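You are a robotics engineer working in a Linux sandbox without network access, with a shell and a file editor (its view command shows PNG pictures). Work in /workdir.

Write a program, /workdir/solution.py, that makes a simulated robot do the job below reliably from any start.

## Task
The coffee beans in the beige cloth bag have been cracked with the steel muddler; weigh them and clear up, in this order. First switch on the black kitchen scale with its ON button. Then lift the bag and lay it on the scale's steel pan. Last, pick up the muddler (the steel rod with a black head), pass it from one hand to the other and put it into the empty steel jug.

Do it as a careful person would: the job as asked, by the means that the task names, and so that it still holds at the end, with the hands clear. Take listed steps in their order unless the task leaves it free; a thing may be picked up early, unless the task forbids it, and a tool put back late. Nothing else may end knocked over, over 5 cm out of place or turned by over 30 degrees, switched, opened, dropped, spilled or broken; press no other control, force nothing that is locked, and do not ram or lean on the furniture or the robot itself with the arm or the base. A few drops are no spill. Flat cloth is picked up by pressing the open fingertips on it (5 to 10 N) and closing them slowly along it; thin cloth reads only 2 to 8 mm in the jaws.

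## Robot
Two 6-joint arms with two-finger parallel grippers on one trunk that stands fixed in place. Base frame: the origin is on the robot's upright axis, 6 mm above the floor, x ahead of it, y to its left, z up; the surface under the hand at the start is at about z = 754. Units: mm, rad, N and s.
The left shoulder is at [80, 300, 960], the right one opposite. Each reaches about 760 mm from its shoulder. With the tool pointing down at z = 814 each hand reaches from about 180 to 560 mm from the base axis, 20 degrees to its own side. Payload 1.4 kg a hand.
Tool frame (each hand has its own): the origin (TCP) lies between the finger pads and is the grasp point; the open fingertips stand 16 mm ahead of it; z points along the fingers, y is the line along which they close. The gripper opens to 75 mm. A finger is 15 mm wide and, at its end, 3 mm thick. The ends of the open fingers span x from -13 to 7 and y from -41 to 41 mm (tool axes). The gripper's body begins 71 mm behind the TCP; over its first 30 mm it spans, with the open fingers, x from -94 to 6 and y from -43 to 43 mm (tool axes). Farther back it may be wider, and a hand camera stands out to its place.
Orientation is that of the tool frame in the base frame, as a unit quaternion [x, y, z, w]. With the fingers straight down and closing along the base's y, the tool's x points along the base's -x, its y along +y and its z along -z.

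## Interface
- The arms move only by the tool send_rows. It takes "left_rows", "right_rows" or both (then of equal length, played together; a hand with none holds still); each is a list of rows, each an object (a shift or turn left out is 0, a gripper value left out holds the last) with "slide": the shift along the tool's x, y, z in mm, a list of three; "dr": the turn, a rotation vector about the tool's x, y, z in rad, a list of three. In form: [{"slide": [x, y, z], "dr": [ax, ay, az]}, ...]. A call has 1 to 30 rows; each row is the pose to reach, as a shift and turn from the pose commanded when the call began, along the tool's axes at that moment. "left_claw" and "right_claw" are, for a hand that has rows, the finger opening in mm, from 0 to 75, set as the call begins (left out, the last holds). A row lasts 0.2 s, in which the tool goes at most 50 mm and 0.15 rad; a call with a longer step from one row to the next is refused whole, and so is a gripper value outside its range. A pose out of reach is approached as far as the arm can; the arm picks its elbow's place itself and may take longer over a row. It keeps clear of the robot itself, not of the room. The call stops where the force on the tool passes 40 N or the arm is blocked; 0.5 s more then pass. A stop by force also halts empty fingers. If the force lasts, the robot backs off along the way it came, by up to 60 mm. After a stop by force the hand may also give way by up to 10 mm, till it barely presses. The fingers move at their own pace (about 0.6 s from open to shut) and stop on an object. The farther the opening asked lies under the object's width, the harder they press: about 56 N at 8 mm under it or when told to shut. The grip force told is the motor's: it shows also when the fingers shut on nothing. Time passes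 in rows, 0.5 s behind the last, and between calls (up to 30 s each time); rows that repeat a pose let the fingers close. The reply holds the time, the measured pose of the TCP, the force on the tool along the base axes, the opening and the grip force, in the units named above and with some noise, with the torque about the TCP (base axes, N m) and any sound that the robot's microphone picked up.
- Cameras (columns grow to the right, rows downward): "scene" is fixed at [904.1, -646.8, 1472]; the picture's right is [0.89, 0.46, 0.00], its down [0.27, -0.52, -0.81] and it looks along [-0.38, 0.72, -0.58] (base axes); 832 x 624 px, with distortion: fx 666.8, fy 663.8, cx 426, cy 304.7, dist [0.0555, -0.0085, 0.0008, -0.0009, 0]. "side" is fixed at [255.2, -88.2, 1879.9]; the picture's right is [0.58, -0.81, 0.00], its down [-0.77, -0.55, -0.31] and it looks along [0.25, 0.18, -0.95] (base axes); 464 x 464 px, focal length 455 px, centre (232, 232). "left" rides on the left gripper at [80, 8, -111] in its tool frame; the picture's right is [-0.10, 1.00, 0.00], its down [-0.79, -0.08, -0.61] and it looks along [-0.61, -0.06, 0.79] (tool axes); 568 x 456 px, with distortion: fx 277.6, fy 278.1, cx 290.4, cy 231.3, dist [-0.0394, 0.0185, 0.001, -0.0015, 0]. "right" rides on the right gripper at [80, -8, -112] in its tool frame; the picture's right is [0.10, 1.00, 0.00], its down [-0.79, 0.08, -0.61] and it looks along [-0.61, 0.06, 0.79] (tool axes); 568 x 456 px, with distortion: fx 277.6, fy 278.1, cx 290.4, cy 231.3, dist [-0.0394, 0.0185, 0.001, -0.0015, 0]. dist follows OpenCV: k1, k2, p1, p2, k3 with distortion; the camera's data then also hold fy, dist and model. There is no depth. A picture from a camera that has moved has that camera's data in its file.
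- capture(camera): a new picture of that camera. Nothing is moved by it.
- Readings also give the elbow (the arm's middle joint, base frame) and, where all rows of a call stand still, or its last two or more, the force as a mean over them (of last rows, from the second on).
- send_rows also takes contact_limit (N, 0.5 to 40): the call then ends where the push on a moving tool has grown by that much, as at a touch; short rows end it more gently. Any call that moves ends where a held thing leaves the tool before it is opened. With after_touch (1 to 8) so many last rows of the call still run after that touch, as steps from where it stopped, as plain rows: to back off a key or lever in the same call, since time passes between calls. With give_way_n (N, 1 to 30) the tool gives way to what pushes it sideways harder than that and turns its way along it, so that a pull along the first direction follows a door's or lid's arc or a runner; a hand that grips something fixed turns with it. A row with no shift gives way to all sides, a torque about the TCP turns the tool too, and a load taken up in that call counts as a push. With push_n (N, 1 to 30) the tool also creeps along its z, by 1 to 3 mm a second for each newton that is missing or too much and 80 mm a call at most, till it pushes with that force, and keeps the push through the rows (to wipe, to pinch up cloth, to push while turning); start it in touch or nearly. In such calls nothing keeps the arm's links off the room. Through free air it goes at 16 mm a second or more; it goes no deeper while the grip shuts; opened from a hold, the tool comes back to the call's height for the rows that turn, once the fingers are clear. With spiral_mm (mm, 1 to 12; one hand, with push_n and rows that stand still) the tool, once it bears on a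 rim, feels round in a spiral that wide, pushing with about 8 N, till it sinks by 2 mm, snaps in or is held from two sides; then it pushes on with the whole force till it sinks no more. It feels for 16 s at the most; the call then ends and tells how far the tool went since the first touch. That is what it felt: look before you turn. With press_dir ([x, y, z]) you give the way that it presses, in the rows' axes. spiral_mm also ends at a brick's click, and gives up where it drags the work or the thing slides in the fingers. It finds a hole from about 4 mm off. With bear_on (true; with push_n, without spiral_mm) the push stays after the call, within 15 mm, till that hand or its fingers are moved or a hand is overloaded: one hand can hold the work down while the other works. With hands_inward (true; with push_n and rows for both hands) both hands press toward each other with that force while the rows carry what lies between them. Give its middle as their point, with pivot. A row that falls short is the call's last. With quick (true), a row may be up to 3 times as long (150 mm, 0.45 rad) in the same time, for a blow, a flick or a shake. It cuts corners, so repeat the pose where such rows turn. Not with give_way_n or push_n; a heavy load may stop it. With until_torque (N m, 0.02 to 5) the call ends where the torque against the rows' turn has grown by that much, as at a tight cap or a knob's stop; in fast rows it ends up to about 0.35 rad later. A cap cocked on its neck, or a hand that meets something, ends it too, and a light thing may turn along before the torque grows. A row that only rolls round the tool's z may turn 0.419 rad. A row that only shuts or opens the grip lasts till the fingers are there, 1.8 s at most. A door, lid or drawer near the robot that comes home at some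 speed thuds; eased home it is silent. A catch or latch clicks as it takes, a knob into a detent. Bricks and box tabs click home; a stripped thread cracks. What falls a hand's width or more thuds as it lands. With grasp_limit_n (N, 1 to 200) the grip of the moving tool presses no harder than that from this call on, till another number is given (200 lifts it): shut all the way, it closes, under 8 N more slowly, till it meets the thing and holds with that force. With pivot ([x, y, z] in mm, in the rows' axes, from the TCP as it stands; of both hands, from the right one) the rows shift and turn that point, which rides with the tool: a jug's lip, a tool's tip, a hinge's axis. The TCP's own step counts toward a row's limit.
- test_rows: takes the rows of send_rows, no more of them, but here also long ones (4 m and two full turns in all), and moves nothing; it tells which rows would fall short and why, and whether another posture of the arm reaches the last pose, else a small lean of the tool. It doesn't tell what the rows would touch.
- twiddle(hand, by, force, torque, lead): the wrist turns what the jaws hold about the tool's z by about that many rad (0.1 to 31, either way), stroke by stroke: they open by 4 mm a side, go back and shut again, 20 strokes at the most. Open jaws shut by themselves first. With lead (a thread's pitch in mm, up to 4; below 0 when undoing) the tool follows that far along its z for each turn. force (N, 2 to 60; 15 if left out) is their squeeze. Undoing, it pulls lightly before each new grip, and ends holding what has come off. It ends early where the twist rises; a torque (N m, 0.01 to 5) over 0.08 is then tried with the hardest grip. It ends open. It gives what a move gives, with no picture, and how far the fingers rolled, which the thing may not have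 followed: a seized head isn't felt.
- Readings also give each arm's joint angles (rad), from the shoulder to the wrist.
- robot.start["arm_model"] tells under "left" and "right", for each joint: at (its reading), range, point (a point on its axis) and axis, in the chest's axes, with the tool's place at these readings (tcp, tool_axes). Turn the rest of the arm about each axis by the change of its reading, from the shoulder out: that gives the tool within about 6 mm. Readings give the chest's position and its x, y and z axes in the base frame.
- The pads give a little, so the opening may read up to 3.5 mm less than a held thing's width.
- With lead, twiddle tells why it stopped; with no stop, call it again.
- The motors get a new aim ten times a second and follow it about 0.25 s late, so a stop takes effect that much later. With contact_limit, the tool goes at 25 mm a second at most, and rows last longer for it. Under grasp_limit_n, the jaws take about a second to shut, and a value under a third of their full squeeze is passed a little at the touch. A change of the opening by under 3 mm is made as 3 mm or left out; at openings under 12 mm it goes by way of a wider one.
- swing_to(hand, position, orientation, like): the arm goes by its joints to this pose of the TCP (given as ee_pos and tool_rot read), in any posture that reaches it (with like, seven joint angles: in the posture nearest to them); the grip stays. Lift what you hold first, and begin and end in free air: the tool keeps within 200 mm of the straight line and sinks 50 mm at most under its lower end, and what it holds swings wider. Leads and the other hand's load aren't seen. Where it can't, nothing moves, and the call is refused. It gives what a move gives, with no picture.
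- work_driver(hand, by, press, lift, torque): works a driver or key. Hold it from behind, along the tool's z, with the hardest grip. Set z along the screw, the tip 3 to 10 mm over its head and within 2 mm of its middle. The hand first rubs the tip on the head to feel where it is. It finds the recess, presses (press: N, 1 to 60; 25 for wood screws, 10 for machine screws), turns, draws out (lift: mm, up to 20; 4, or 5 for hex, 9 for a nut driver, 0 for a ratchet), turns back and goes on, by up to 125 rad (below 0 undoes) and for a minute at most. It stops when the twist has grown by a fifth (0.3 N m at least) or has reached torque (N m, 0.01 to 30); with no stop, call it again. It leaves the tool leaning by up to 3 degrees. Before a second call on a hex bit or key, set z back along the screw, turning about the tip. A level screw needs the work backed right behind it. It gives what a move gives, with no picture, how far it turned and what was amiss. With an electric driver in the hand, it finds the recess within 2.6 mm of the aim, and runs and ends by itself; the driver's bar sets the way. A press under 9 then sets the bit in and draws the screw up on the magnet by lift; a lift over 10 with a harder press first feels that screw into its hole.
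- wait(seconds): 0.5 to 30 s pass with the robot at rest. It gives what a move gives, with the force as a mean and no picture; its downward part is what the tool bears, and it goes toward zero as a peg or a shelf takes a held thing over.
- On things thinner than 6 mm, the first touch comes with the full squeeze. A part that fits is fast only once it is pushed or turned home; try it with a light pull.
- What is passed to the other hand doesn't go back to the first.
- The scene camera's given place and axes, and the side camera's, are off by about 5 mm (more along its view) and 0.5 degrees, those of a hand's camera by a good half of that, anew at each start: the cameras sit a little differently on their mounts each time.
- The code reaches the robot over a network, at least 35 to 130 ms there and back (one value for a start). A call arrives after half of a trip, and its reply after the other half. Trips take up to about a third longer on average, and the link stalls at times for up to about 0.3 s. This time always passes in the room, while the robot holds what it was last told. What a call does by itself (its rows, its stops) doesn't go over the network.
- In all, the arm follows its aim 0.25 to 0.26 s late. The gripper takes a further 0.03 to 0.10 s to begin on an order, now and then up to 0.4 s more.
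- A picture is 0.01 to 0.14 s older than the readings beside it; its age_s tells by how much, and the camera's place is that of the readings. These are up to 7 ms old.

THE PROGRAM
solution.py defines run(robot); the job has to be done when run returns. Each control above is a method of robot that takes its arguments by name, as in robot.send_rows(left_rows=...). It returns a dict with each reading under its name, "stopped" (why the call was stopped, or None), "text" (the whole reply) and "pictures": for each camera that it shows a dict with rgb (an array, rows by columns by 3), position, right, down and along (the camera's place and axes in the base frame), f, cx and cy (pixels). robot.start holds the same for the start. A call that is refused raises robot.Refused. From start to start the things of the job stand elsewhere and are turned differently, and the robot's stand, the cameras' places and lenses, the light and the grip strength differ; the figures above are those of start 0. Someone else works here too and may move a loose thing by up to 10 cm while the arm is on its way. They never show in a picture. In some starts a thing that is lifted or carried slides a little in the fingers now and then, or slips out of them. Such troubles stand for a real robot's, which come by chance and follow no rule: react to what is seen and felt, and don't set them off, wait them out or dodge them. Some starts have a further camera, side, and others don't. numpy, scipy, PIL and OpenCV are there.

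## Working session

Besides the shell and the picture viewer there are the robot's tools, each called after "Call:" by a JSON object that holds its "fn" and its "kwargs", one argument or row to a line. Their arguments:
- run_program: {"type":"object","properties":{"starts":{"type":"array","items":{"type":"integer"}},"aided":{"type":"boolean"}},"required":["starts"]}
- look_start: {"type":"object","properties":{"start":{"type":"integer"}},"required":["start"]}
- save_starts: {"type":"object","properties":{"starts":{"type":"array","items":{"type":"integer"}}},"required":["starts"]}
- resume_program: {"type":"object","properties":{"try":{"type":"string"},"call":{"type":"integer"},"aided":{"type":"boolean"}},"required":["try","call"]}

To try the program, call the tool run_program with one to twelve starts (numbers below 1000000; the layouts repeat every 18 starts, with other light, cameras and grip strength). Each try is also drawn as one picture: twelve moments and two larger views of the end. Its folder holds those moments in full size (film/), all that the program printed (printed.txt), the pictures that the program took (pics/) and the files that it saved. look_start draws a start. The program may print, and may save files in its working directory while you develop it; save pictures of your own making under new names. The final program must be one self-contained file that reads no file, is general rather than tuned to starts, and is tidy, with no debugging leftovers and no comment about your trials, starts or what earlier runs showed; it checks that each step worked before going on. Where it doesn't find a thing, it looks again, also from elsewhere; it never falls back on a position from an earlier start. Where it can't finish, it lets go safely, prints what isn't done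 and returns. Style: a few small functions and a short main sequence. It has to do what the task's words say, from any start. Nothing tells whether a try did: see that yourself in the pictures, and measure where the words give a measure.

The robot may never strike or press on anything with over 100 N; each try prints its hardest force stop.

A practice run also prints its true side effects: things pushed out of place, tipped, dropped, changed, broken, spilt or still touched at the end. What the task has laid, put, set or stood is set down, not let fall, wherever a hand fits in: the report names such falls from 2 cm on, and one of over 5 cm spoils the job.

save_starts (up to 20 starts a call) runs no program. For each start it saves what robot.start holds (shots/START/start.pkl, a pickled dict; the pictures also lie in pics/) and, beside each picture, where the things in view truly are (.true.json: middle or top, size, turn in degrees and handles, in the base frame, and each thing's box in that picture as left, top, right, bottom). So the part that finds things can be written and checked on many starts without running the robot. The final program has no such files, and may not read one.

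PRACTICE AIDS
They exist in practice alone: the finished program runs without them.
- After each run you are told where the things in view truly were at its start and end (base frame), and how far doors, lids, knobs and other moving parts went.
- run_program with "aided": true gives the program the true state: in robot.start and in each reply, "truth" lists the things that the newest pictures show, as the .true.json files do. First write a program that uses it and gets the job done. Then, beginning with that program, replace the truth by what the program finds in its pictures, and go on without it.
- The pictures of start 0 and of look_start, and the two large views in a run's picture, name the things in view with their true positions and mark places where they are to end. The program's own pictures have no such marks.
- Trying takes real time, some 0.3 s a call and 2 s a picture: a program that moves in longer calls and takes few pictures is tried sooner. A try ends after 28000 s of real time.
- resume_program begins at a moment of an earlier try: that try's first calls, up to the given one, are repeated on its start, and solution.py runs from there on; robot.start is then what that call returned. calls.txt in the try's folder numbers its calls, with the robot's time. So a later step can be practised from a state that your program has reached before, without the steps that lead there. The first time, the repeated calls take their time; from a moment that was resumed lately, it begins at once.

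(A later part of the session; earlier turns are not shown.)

View /workdir/out/z.png

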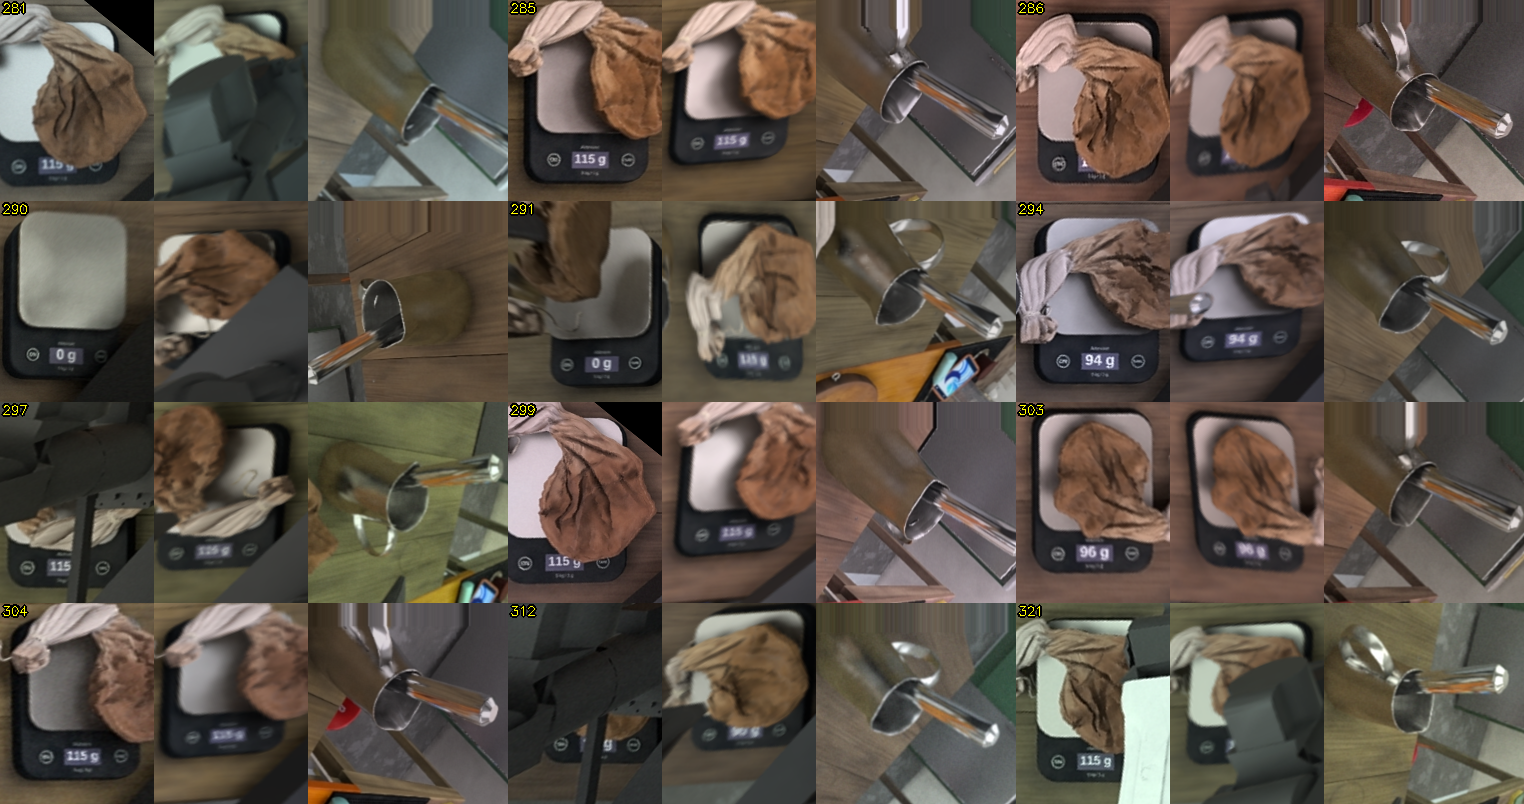

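```bash
cd /workdir; diff out/final_v3.py out/final_v4.py; wc -l out/final_v3.py; ls dev | head -80; ls | head -30
```

```text
943c943
< BAG_SEAT = np.array([-6, 42, 0])  # goes on the pan's middle, so that the tail does not droop onto the table
---
> BAG_SEATS = np.array([(-6, 42, 0), (-16, 50, 0)])  # points that may go on the pan's middle
960a961,970
> def overhang(arm, bags):
>     """Cost of what a bag with these frames on the pan leaves over its edge, and over the display most of all.
> 
>     The tail's end must not droop onto the table; a pinch along the bag has drawn it in a little."""
>     parts = place(bags, LOADS["bag"][:, :3])[..., :2]
>     beyond = length((np.abs(parts) - 50).clip(0)) + 2.5 * (-parts[..., X] - 58).clip(0)
>     end_x, end_y = (parts[:, -1] - 25 * arm.held[Y, Y]**4 * bags[:, :2, Y]).T
>     return ((beyond / 90)**2).sum(1) + ((np.maximum(end_x, np.abs(end_y)) - 86).clip(0) / 9)**2
> 
> 
962,964c972,973
<     """Ways to lay the bag so that little of it hangs over the pan's edge, and least over the display."""
<     ahead, spin, tilt = grid([0, 8, 16], np.radians(np.arange(0, 360, 5)), np.radians(np.arange(0, 45, 3)))
<     bags = shift(ahead) @ scale @ shift(z=PAN_HEIGHT + 1) @ turn(Z, spin) @ shift(*-BAG_SEAT)
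---
>     ahead, seat, spin, tilt = grid([0, 8, 16], [0, 1], np.radians(range(0, 360, 5)), np.radians(range(0, 45, 3)))
>     bags = shift(ahead) @ scale @ shift(z=PAN_HEIGHT + 1) @ turn(Z, spin) @ shift(*-BAG_SEATS[seat].T)
966,968c975,976
<     parts = place(np.linalg.inv(scale) @ bags, LOADS["bag"][:, :3])[..., :2]
<     overhang = length((np.abs(parts) - 50).clip(0)) + 2.5 * (-parts[..., X] - 58).clip(0)
<     cost = (tilt / 0.35)**2 + (ahead / 12)**2 + ((overhang / 90)**2).sum(1) + (3 - off_bar(bags) / 8).clip(0)**2
---
>     cost = (tilt / 0.35)**2 + ((ahead + 9 * seat) / 12)**2 + (3 - off_bar(bags) / 8).clip(0)**2
>     cost += overhang(arm, np.linalg.inv(scale) @ bags)
1298 out/final_v3.py
acc.py
bagev.py
bagv.py
calls.py
crops.py
devtail.py
e1.py
e2.py
e3.py
e4.py
e5.py
ed.py
ev.py
ev2.py
ev3.py
ev4.py
final.py
fric.py
g1.py
g10.py
g11.py
g12.py
g13.py
g14.py
g15.py
g2.py
g3.py
g4.py
g5.py
g6.py
g7.py
g8.py
g9.py
geo.py
h1.py
h10.py
h11.py
h12.py
h13.py
h14.py
h2.py
h3.py
h4.py
h5.py
h6.py
h7.py
h8.py
h9.py
ident.py
ident2.py
ident3.py
ident4.py
ident5.py
ident6.py
ident7.py
inhand.py
k1.py
k2.py
k3.py
k4.py
k5.py
kin.py
lab.py
lay.py
m1.py
m2.py
m3.py
m4.py
m5.py
m6.py
mk.sh
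mkdata.py
mock.py
mock2.py
mock3.py
montage.py
off.py
old
ov1.py
ov2.py
__pycache__
dev
out
pics
runs
shots
solution.py
start0
```

```bash
cd /workdir; sed -n 1,520p out/final_v3.py
```

```text
"""Switch the scale on, lay the bag on its pan, pass the muddler over and stand it in the jug."""
import cv2
import numpy as np
from scipy.spatial.transform import Rotation

X, Y, Z = 0, 1, 2

# The arms. Joints: swing, shoulder, elbow, wrist pitch, wrist yaw, roll.
SIDES = {"left": 1, "right": -1}
UPPER_ARM, FOREARM, WRIST, HAND, CRANK = 264.0, 252.3, 74.0, 166.3, 43.7
JOINT_LOW = np.array([-2.4, -1.4, 0.15, -1.15, -1.4, -1.95])
JOINT_HIGH = np.array([2.4, 1.95, 2.7, 1.65, 1.4, 1.95])
HOME = np.array([0, 0.466, 1.388, 1.284, 0, 0])
STIFFNESS = np.array([80, 80, 80, 10, 10, 10])  # N m / rad
FRICTION = np.array([3, 9, 6.5, 5.5, 7.5, 5.5]) / 1000  # rad that a joint trails its command
GIVE = np.array([0, 2.7, 0, 8, 11, 0]) / 1000  # rad / N m
PLAY = np.array([0, 0, 0, 2, 2, 0]) / 1000  # rad
PARK = np.array([0.5, -0.3, 1.76, 1.44, 0, 0])  # the left arm's; the right one's is its mirror image
FINGERTIP = np.array([5.0, 0, 16])
FINGER = ((0, 2, 9, 6), (-8, 4, -12, 12), (-15, 8, -42, 19), (-48, 8, -48, 17))  # balls: x, outward, z, radius
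BODY = np.array([  # the hand as balls: tool x, y, z and radius
    [-22, 25, -86, 28], [-22, -25, -86, 28], [-66, 25, -86, 28], [-66, -25, -86, 28],
    [-44, 0, -125, 36], [-44, 0, -166, 42], [80, 0, -111, 25], [35, 0, -135, 12]])
TIPS, FINGERS, LOAD = slice(4), slice(8), slice(16, -4)  # among all the balls of an arm

# What the readings hide, as a mean and a spread. Arm: joint zeros, tilt and shift of its foot, camera mount.
ARM_MEAN = np.r_[0, 0, 0.0045, 0, 0, 0, 0, -0.0196, 0, 0, 0, 2, np.zeros(6)]
ARM_SPREAD = np.r_[0.007, 0.005, 0.007, 0.05, 0.035, 0.045, 0.004, 0.005, 0.002, 1, 1.5, 1.5, [2] * 3, [0.0035] * 3]
CAMERA_SPREAD = np.r_[4, 4, 7, [0.007] * 3]
SLOTS = {"left": slice(0, 18), "right": slice(18, 36), "scene": slice(36, 42), "side": slice(42, 48),
         "scale": slice(48, 52), "jitter": slice(52, 58)}
JITTER = np.r_[[0.6] * 3, [0.002] * 3]

WORK_HEIGHT = 758.0  # first guess of the table's height, which the cameras correct
CRUISE = 170  # height over the table at which the hands travel
PAN_HEIGHT, BOARD_HEIGHT, MUDDLER_LENGTH = 24.0, 29.0, 210.0
BAR_FRONT, BAR_END, BAR_LOW, BAR_HIGH = 165, 435, 795, 860  # the crossbar on which the arms stand
PRESSES = (7, 14, 22, 30)  # N on the ON button, try by try
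LOADS = {  # balls that cover a carried thing: x, y, z, radius
    "bag": np.array([(x, y, 30, 28) for x, y in ((-45, 10), (-30, -25), (0, -40), (38, -25), (45, 20),
                                                 (10, 100), (-35, 128), (-80, 115))]),
    "muddler": np.array([(x, 0, 0, 13) for x in (13, 60, 105, 150, 197)]),
}


# ---------------------------------------------------------------- geometry

def shift(x=0.0, y=0.0, z=0.0):
    offset = np.stack(np.broadcast_arrays(x, y, z), -1)
    frame = np.tile(np.eye(4), offset.shape[:-1] + (1, 1))
    frame[..., :3, 3] = offset
    return frame


def turn(axis, angle):
    frame, i, j = shift(np.zeros(np.shape(angle))), (axis + 1) % 3, (axis + 2) % 3
    frame[..., i, i] = frame[..., j, j] = np.cos(angle)
    frame[..., j, i], frame[..., i, j] = np.sin(angle), -np.sin(angle)
    return frame


def frame_of(position, rotation):
    frame = shift(*position)
    frame[:3, :3] = rotation
    return frame


def nudge(six):
    """Frame for a shift and a rotation vector."""
    return frame_of(six[:3], cv2.Rodrigues(np.array(six[3:], float))[0])


def place(frame, points):
    """Points (n by 3) of a frame, or of a stack of frames, in the parent frame."""
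    return np.asarray(points) @ frame[..., :3, :3].swapaxes(-1, -2) + frame[..., None, :3, 3]


def where(frame):
    return frame[..., :3, 3]


def length(vectors):
    return np.linalg.norm(vectors, axis=-1)


def unit(vectors):
    return vectors / np.maximum(length(vectors), 1e-9)[..., None]


def grid(*axes):
    """All combinations of the values, as one flat array for each axis."""
    return [values.ravel() for values in np.meshgrid(*axes, indexing="ij")]


def pointing(heading, dip, roll=0.0):
    """Tool orientation with the fingers toward a heading, so far below the horizon."""
    return turn(Z, heading) @ turn(Y, np.pi / 2 + dip) @ turn(Z, roll)


# ---------------------------------------------------------------- arm model

def links(side, joints):
    """Frames of the six joints and of the tool, as the motors tell them."""
    q = np.moveaxis(joints, -1, 0)
    frames = [shift(60, 300 * side, 960) @ turn(Z, q[0])]
    for step in (shift(x=20) @ turn(Y, q[1]), shift(z=UPPER_ARM) @ turn(Y, q[2]),
                 shift(z=FOREARM) @ turn(Y, q[3]), shift(z=WRIST) @ turn(X, q[4]),
                 turn(Z, q[5]), shift(CRANK, 0, HAND)):
        frames.append(frames[-1] @ step)
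    return frames


def solve_joints(side, tool):
    """Joint angles for a tool frame; the elbow comes out straight where it is out of reach."""
    wrist = where(tool @ shift(-CRANK, 0, -HAND)) - [60, 300 * side, 960]
    swing = np.arctan2(wrist[..., Y], wrist[..., X])
    rest = turn(Z, -swing) @ tool
    pitch = np.arctan2(rest[..., X, Z], rest[..., Z, Z]) % (2 * np.pi)
    rest = turn(Y, -pitch) @ rest
    yaw = np.arctan2(-rest[..., Y, Z], rest[..., Z, Z])
    rest = turn(X, -yaw) @ rest
    out = length(wrist[..., :2]) - 20 - WRIST * np.sin(pitch)
    up = wrist[..., Z] - WRIST * np.cos(pitch)
    elbow = np.arccos(np.clip((out**2 + up**2 - UPPER_ARM**2 - FOREARM**2) / (2 * UPPER_ARM * FOREARM), -1, 1))
    shoulder = np.arctan2(out, up) - np.arctan2(FOREARM * np.sin(elbow), UPPER_ARM + FOREARM * np.cos(elbow))
    roll = np.arctan2(rest[..., Y, X], rest[..., X, X])
    return np.stack([swing, shoulder, elbow, pitch - shoulder - elbow, yaw, roll], -1)


def torques(side, joints, force, at=(0, 0, 0)):
    """Joint torques (N m) of a force at a point of the tool."""
    frames = links(side, joints)
    point = where(frames[-1] @ shift(*at))
    return np.stack([(np.cross(point - where(frame), force) * frame[..., :3, axis]).sum(-1)
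                     for frame, axis in zip(frames, (Z, Y, Y, Y, X, Z))], -1) / 1000


def sag(side, joints):
    """Give and play of the gears under the hand's weight, which the motors do not see."""
    load = torques(side, joints, [0, 0, -8.8], at=(-35, 0, -120))
    return load * GIVE + np.tanh(load / 0.1) * PLAY


class Trouble(Exception):
    """A step cannot be done."""


class Arm:
    """One arm: true poses from its readings, and moves in joint space."""

    def __init__(self, rig, name):
        self.rig, self.name, self.side = rig, name, SIDES[name]
        self.command = self.joints()
        self.mount = np.linalg.inv(self.told()) @ camera_frame(rig.reply["pictures"][name])
        self.carrying, self.held, self.load = None, None, np.zeros((0, 4))
        self.stale = []  # postures from which another look would tell nothing new

    def read(self, key):
        return self.rig.reply[f"{self.name}_{key}"]

    def told(self):
        return frame_of(self.read("ee_pos"), Rotation.from_quat(self.read("tool_rot")).as_matrix())

    def joints(self):
        return solve_joints(self.side, self.told())

    def bias(self, errors=None):
        """Error of the joint zeros, and the frame that corrects the arm as a whole."""
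        errors = (self.rig.errors if errors is None else errors)[SLOTS[self.name]]
        tilt = nudge(np.r_[0, 0, 0, errors[6:9]])
        home, bent = links(self.side, np.array([HOME, HOME + errors[:6] + sag(self.side, HOME)]))[-1]
        return errors[:6], shift(*(where(home) - where(tilt @ bent) + errors[9:12])) @ tilt

    def frames(self, joints, errors=None):
        zeros, base = self.bias(errors)
        return [base @ frame for frame in links(self.side, joints + zeros + sag(self.side, joints))]

    def tool(self):
        return self.frames(self.joints())[-1]

    def solve(self, tool, slack=0.0):
        """Joint readings at which the tool truly has this frame; NaN where it cannot."""
        zeros, base = self.bias()
        joints = solve_joints(self.side, np.linalg.inv(base) @ tool)
        reached = joints[..., 2] > 0.01
        joints = joints - zeros - sag(self.side, joints)
        reached &= ((joints > JOINT_LOW - slack) & (joints < JOINT_HIGH + slack)).all(-1)
        return np.where(reached[..., None], joints, np.nan)

    def balls(self, joints, opening=None):
        """Centres and radii of balls that cover the arm's far half, its hand and its load."""
        frames, half = self.frames(joints), (opening or self.read("finger_gap")) / 2
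        fingers = [[x, sign * (half + out), z, radius] for x, out, z, radius in FINGER for sign in (1, -1)]
        parts = np.vstack([fingers, BODY, self.load])
        elbow, wrist = where(frames[2]), where(frames[3])
        forearm = np.stack([elbow + (wrist - elbow) * part for part in (0, 0.33, 0.67, 1)], -2)
        return np.concatenate([place(frames[-1], parts[:, :3]), forearm], -2), np.r_[parts[:, 3], [42] * 4]

    def send(self, path, claw=None):
        """Command these joint angles, one row each."""
        for first in range(0, len(path), 30):
            part = np.array(path[first:first + 30])
            steps = np.linalg.inv(links(self.side, self.command)[-1]) @ links(self.side, part)[-1]
            rows = [{"slide": where(step).tolist(), "dr": Rotation.from_matrix(step[:3, :3]).as_rotvec().tolist()}
                    for step in steps]
            fingers = {} if claw is None else {f"{self.name}_claw": claw}
            try:
                self.rig.reply = self.rig.robot.send_rows(**{f"{self.name}_rows": rows}, **fingers)
            except self.rig.robot.Refused as refusal:
                raise Trouble(str(refusal)) from None
            stop = self.rig.reply["stopped"]
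            self.command = self.joints() if stop else part[-1]
            if not stop and "out of reach" in self.rig.reply["text"]:
                stop = f"the {self.name} arm fell short"
                self.recover(12 if claw is None else 0)
            if stop and claw is None:
                if "left the tool" in stop and self.carrying:
                    raise Trouble(f"the {self.release()} slipped out of the {self.name} hand")
                raise Trouble(stop)

    def recover(self, away):
        """Give the arm a known command again after rows that fell short, so far up and away from the body."""
        tool = shift(away, 0, away) @ self.told()
        self.rig.margin += 4
        try:
            self.rig.reply = self.rig.robot.swing_to(hand=self.name, position=where(tool).tolist(),
                                                     orientation=self.read("tool_rot"), like=self.read("joint angles"))
        except self.rig.robot.Refused:
            tool = self.told()
        self.command = self.joints() if self.rig.reply["stopped"] else solve_joints(self.side, tool)

    def follow(self, *goals, pace=1.0):
        """Move the command through joint goals, at a share of the full pace."""
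        if np.isnan(goals).any():
            raise Trouble("out of reach")
        path = [self.command]
        for goal in goals:
            tools = links(self.side, np.linspace(path[-1], goal, 11))[-1]
            far = length(np.diff(where(tools), axis=0)).max() / 35
            turned = length(np.diff(tools[:, :3, :3], axis=0).reshape(-1, 9)).max() / 0.16
            path += list(np.linspace(path[-1], goal, int(10 * max(far, turned) / pace) + 2)[1:])
        self.send(path[1:])

    def grip(self, opening):
        self.send([self.command], claw=opening)

    def hold(self, name, frame):
        """Note that the hand now carries a thing that has this frame."""
        self.carrying, self.held = name, np.linalg.inv(self.tool()) @ frame
        self.load = np.c_[place(self.held, LOADS[name][:, :3]), LOADS[name][:, 3]]
        self.rig.found.pop(name, None)

    def release(self):
        """Note that the hand is empty, and that what it carried is to be looked for below. Returns its name."""
        name, self.carrying, self.load = self.carrying, None, np.zeros((0, 4))
        if name and name != self.rig.other(self).carrying:
            frame = self.tool() @ self.held
            self.rig.found[name] = np.r_[where(frame)[:2], self.rig.level(name), np.arctan2(frame[Y, X], frame[X, X])]
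        return name

    def settle(self, goal, within=1.5):
        """Work the command until friction and load no longer keep the tool off its goal."""
        for _ in range(6):
            miss, lag = goal - self.joints(), self.command - self.joints()
            if length(where(links(self.side, goal)[-1]) - where(self.told())) < within:
                break
            reverse = (miss * lag < 0) & (np.abs(miss) > 0.002)
            self.follow(self.command + miss + reverse * np.sign(miss) * FRICTION)

    def leaning(self, joints, force):
        """The command with which the fingertips, held at these joint angles, press down with a force."""
        return joints + torques(self.side, joints, [0, 0, -force], FINGERTIP) / STIFFNESS


def camera_frame(picture):
    return frame_of(picture["position"], np.column_stack([picture[axis] for axis in ("right", "down", "along")]))


class View:
    """A picture, and the way from the base frame into it."""

    def __init__(self, rig, name, picture):
        self.rig, self.name, self.picture, self.arm = rig, name, picture, rig.arms.get(name)
        self.told = camera_frame(picture)
        self.image = np.log(picture["rgb"].astype(np.float32) + 12)
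        if self.arm:
            self.joints = solve_joints(self.arm.side, self.told @ np.linalg.inv(self.arm.mount))
            self.hide_gripper(self.arm.read("finger_gap") / 2)

    def hide_gripper(self, half):
        parts = [[[x, sign * (half + out), z] for x, out, z in
                  ((9, -2, 19), (9, 5, 19), (-14, -2, 0), (-45, -2, -66), (12, -2, -66), (12, 32, -66), (12, 20, -35))]
                 for sign in (1, -1)]
        parts.append([[x, y, z] for y in (-45, 45) for x, z in ((10, -64), (-30, -71), (-94, -110), (0, -125))])
        mask = np.zeros(self.image.shape[:2], np.uint8)
        for part in parts:
            cv2.fillConvexPoly(mask, cv2.convexHull(self.pixels(part, self.arm.mount).astype(np.int32)), 1)
        self.image[mask > 0] = np.nan

    def frame(self, errors=None):
        errors = self.rig.errors if errors is None else errors
        seat = self.arm.frames(self.joints, errors)[-1] @ self.arm.mount if self.arm else self.told
        return seat @ nudge(errors[SLOTS[self.name]][-6:] + errors[SLOTS["jitter"]])

    def pixels(self, points, frame=None):
        frame, picture = self.frame() if frame is None else frame, self.picture
        x, y, depth = np.moveaxis((np.asarray(points) - where(frame)) @ frame[:3, :3], -1, 0)
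        x, y = np.clip([x, y] / np.maximum(depth, 1e-3), -1.6, 1.6)
        k1, k2, p1, p2, k3 = picture.get("dist", np.zeros(5))
        square = np.minimum(x * x + y * y, 2.0)
        radial = 1 + square * (k1 + square * (k2 + square * k3))
        u = x * radial + 2 * p1 * x * y + p2 * (square + 2 * x * x)
        v = y * radial + p1 * (square + 2 * y * y) + 2 * p2 * x * y
        return np.stack([picture["f"] * u + picture["cx"], picture.get("fy", picture["f"]) * v + picture["cy"]], -1)

    def tone(self, mix, blur):
        """The picture's log colours made into one channel, by weights or by a function, and smoothed."""
        return cv2.GaussianBlur(mix(self.image) if callable(mix) else self.image @ np.float32(mix), (0, 0), blur)


def sample(image, pixels):
    """Values of an image at a 2-D array of pixel positions; NaN outside."""
    return cv2.remap(image, pixels.astype(np.float32), None, cv2.INTER_LINEAR,
                     borderMode=cv2.BORDER_CONSTANT, borderValue=np.nan)


class Rig:
    """The robot with its latest readings, and what has been learnt about it and the room."""

    def __init__(self, robot):
        self.robot, self.reply = robot, robot.start
        self.errors = np.r_[ARM_MEAN, ARM_MEAN, np.zeros(12), 0, 0, WORK_HEIGHT + PAN_HEIGHT, 0, np.zeros(6)]
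        self.doubt = np.diag(np.r_[ARM_SPREAD, ARM_SPREAD, CAMERA_SPREAD, CAMERA_SPREAD, 0, 0, 12, 0, JITTER]**2)
        self.arms = {name: Arm(self, name) for name in SIDES}
        self.fixed = [name for name in ("scene", "side") if name in robot.start["pictures"]]
        self.found = {}  # the things' poses: x, y, z of the foot, and heading
        self.explored = np.array([(60, 300 * side, 0, 300) for side in SIDES.values()])  # ground without tall clutter
        self.sketches, self.presses = dict(SKETCHES), list(PRESSES)
        self.alarms, self.doubted = set(), set()
        self.layings = 0
        self.margin = 5  # mm between a hand and the robot's body
        self.bag_arm = self.cloth = self.taker = self.origin = None

    def look(self, name):
        return View(self, name, self.robot.capture(camera=name)["pictures"][name])

    @property
    def table(self):
        return self.errors[SLOTS["scale"]][Z] - PAN_HEIGHT

    def level(self, name):
        return self.table + (BOARD_HEIGHT if name == "bag" else 0)

    def other(self, arm):
        return next(other for other in self.arms.values() if other is not arm)


# ---------------------------------------------------------------- seeing

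GREY = (1 / 3, 1 / 3, 1 / 3)


def rim(x, y, z, half_x, half_y, corner, count):
    """Edge marks round a rounded rectangle that is brighter than its surroundings.

    A mark is a point, the way to its bright side and the way along its edge."""
    marks = []
    for quarter, signs in enumerate(((1, 1), (-1, 1), (-1, -1), (1, -1))):
        inner = np.array([half_x - corner, half_y - corner, 0])
        for angle in (quarter + np.array([0.125, 0.375, 0.625, 0.875])) * np.pi / 2 if corner else []:
            out = np.array([np.cos(angle), np.sin(angle), 0])
            marks.append((inner * [*signs, 0] + corner * out, out))
        out = np.round([np.cos(quarter * np.pi / 2), np.sin(quarter * np.pi / 2), 0])
        for part in (np.arange(count) + 0.5) / max(count, 1) * 2 - 1:
            marks.append((out * [half_x, half_y, 0] + part * inner * np.cross([0, 0, 1], out), out))
    return np.array([(point + [x, y, z], -out, np.cross([0, 0, 1], out)) for point, out in marks])


ON_BUTTON = np.array([-108.2, 48, -4.8])
SCALE_MARKS = np.vstack([rim(0, 0, 0, 74.9, 72.8, 26.5, 8), rim(-108.2, 0, -6, 10.6, 23.6, 0, 4),
                         rim(*ON_BUTTON, 8.6, 8.6, 8.6, 0), rim(*ON_BUTTON * [1, -1, 1], 8.6, 8.6, 8.6, 0)])


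def standing(x, y, z, heading):
    return shift(x, y, z) @ turn(Z, heading)


def marks_in_picture(view, marks, camera):
    """Pixels of marks, given the camera's frame among them, and the way across each edge."""
    pixels, bright, along = (view.pixels(marks[:, 0] + step, camera) for step in (0, marks[:, 1], marks[:, 2]))
    across = unit((along - pixels)[:, ::-1] * [1, -1])
    return pixels, across * np.sign((across * (bright - pixels)).sum(1))[:, None]


def fit_edges(view, model, mean, doubt, mix=GREY):
    """Fit a model's edges to a picture, starting from a belief about its parameters.

    model(parameters) gives the edge marks and the camera's frame among them.
    Returns the new belief and the share of the marks that lie on an edge."""
    values, axes = np.linalg.eigh(doubt)
    root = axes * np.sqrt(np.maximum(values, 0))

    def linear(offset):
        pixels, across = marks_in_picture(view, *model(mean + root @ offset))
        moved = [model(mean + root @ offset + column * 0.01) for column in root.T]
        slopes = [(view.pixels(marks[:, 0], camera) - pixels) / 0.01 for marks, camera in moved]
        return pixels, across, np.array(slopes)

    def steps(image, pixels, across, width):
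        return np.nan_to_num(sample(image, pixels + across * width) - sample(image, pixels - across * width))

    random, offset = np.random.default_rng(0), np.zeros(len(mean))
    for spread, blur in ((1.2, 3.0), (0.4, 2.0), (0.15, 1.2)):
        pixels, across, slopes = linear(offset)
        trials = random.normal(size=(8000, len(mean))) * spread * random.uniform(0.2, 1, (8000, 1))
        contrast = steps(view.tone(mix, blur), pixels + np.tensordot(trials, slopes, 1), across, blur)
        offset = offset + trials[np.tanh(contrast / 0.3).sum(1).argmax()]
    image = view.tone(mix, 0.7)
    for reach in (6, 4, 2.5, 2):
        pixels, across, slopes = linear(offset)
        slopes, search = (slopes * across).sum(-1), np.arange(-reach, reach + 0.1, 0.25)
        contrast = steps(np.exp(image), pixels + search[:, None, None] * across, across, 0.7)
        best = contrast.argmax(0)
        seen = (best > 0) & (best < len(search) - 1) & (contrast.max(0) > 8)
        wanted, miss = search[best] + offset @ slopes, search[best]
        for _ in range(6):
            weight = seen / (1 + (miss / (reach / 5))**2) / 0.6**2
            information = np.eye(len(mean)) + slopes * weight @ slopes.T
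            offset = np.linalg.solve(information, slopes * weight @ wanted)
            miss = wanted - offset @ slopes
    share = np.mean(seen & (np.abs(miss) < 1))
    return mean + root @ offset, root @ np.linalg.solve(information, root.T), share, length(offset)


def fit_scale(rig, view, guess=None):
    """Fit the scale in a picture, afresh if there is a new guess at its pose.

    That tells where it is, and how the camera and its arm are off."""
    def model(errors):
        return SCALE_MARKS, np.linalg.inv(standing(*errors[SLOTS["scale"]])) @ view.frame(errors)

    def forget(slots, values, spreads):
        errors[slots], doubt[slots], doubt[:, slots] = values, 0, 0
        doubt[slots, slots] = np.square(spreads)

    errors, doubt = rig.errors.copy(), rig.doubt.copy()
    if guess is not None:
        forget(np.r_[SLOTS["scale"]][[0, 1, 3]], guess[[0, 1, 3]], [15, 15, 0.08])
    errors, doubt, share, surprise = fit_edges(view, model, errors, doubt)
    if share < 0.5 or surprise > 6:
        return False
    forget(np.r_[SLOTS["jitter"]], 0, JITTER)
    rig.errors, rig.doubt = errors, doubt
    rig.found["scale"] = errors[SLOTS["scale"]] - [0, 0, PAN_HEIGHT, 0]
    return True


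RED, BLUE, CYAN, COOLNESS, REDNESS = (1, 0, 0), (0, 0, 1), (0, 0.5, 0.5), (-1, 0, 1), (1, -1, 0)
HUES = np.float32([(1, -1, 0), (0, 1, -1)]).T


def more(step):
    return lambda difference: difference / step


def less(step):
    return more(-step)


def alike(step):
    return lambda difference: 2 - np.abs(difference) / step


def arc(radius, start, end):
    angles = np.radians(np.linspace(start, end, 17))
    return (radius * np.c_[np.cos(angles), np.sin(angles)]).tolist()


# A sketch is a list of strokes: a line seen from above, its height over the thing's foot, the colour mix to
# look at, the offsets to its left to compare with, and how the line should differ from what lies there.
STEEL_HALF = [([(120, 0), (160, 0)], 14, CYAN, [-24, 24], more(0.5)),
              ([(160, 0), (200, 0)], 14, CYAN, [-24, 24], more(0.5)),
              ([(120, 0), (200, 0)], 14, COOLNESS, [-24, 24], more(0.2)),
              ([(200, -4), (200, 4)], 14, CYAN, [-28, -45], more(0.4)),
              ([(130, 26), (235, 26), (235, -26), (130, -26)], 8, CYAN, [18], alike(0.12)),
              ([(130, 26), (235, 26), (235, -26), (130, -26)], 8, COOLNESS, [18], alike(0.05)),
              ([(130, 26), (235, 26)], 8, REDNESS, [-52, -70], alike(0.03))]
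SKETCHES = {
    "scale": [([(-50, -60), (55, -62), (62, 55), (-50, 60)], 24, BLUE, [-28], more(0.5)),
              ([(-86, -55), (-86, 55)], 18, RED, [-25], less(0.9)),
              ([(-85, -67), (-126, -64), (-126, 64), (-85, 67)], 18, RED, [28], less(0.2)),
              ([(-55, -50), (55, -50), (55, 50), (-55, 50)], 24, BLUE, [70], alike(0.15)),
              ([(-108, -16), (-108, 16)], 18, BLUE, [-20, 20], more(0.25))],
    "muddler": [*STEEL_HALF,
                ([(75, 0), (120, 0)], 14, CYAN, [-20, 20], more(0.45)),
                ([(33, 0), (75, 0)], 14, CYAN, [-20, 20], more(0.45)),
                ([(8, 0), (20, 0)], 14, COOLNESS, [-21, 21], more(0.2)),
                ([(8, 0), (20, 0)], 14, RED, [-21, 21], less(0.1)),
                ([(18, -6), (18, 6)], 20, RED, [-17], less(0.7)),
                ([(60, 21), (200, 21)], 8, CYAN, [-42, 16], alike(0.14))],
    "shaft": [*STEEL_HALF,
              ([(75, 0), (120, 0)], 14, CYAN, [-20, 20], more(0.45)),
              ([(203, -6), (203, 6)], 18, CYAN, [-13], more(0.8))],
    "jug": [(arc(26, -160, 160), 111, COOLNESS, [-19], more(0.15)),
            ([(-44, -3)] + arc(35, -135, -15), 111, BLUE, [-5, 4], more(0.22)),
            (arc(35, 15, 135) + [(-44, 3)], 111, BLUE, [-5, 4], more(0.22)),
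            ([(44, 0), (58, 0)], 98, BLUE, [-16, 16], more(0.5))],
    "bag": [([(12, 76), (19, 45), (22, 0), (20, -22), (14, -38)], 17, GREY, [-9, 9], less(0.15)),
            ([(-18, 66), (-30, 45), (-44, 20), (-54, 2)], 15, GREY, [-8, 8], less(0.12)),
            ([(22, 81), (35, 62), (48, 44)], 17, GREY, [-7, 7], less(0.12)),
            ([(-30, 73), (-60, 56), (-75, 15), (-72, -20), (-50, -55), (-15, -68)], 3, GREY, [-8, 8], less(0.08)),
            ([(0, 120), (-25, 132), (-60, 135)], 0, BLUE, [-30, 30], more(0.4))],
}


def cloth_hue(view, pose):
    patch = place(standing(*pose), np.stack(grid(range(-25, 25), range(-25, 25), [15]), -1))
    return np.nanmedian(sample(view.image @ HUES, view.pixels([patch])), (0, 1))
```

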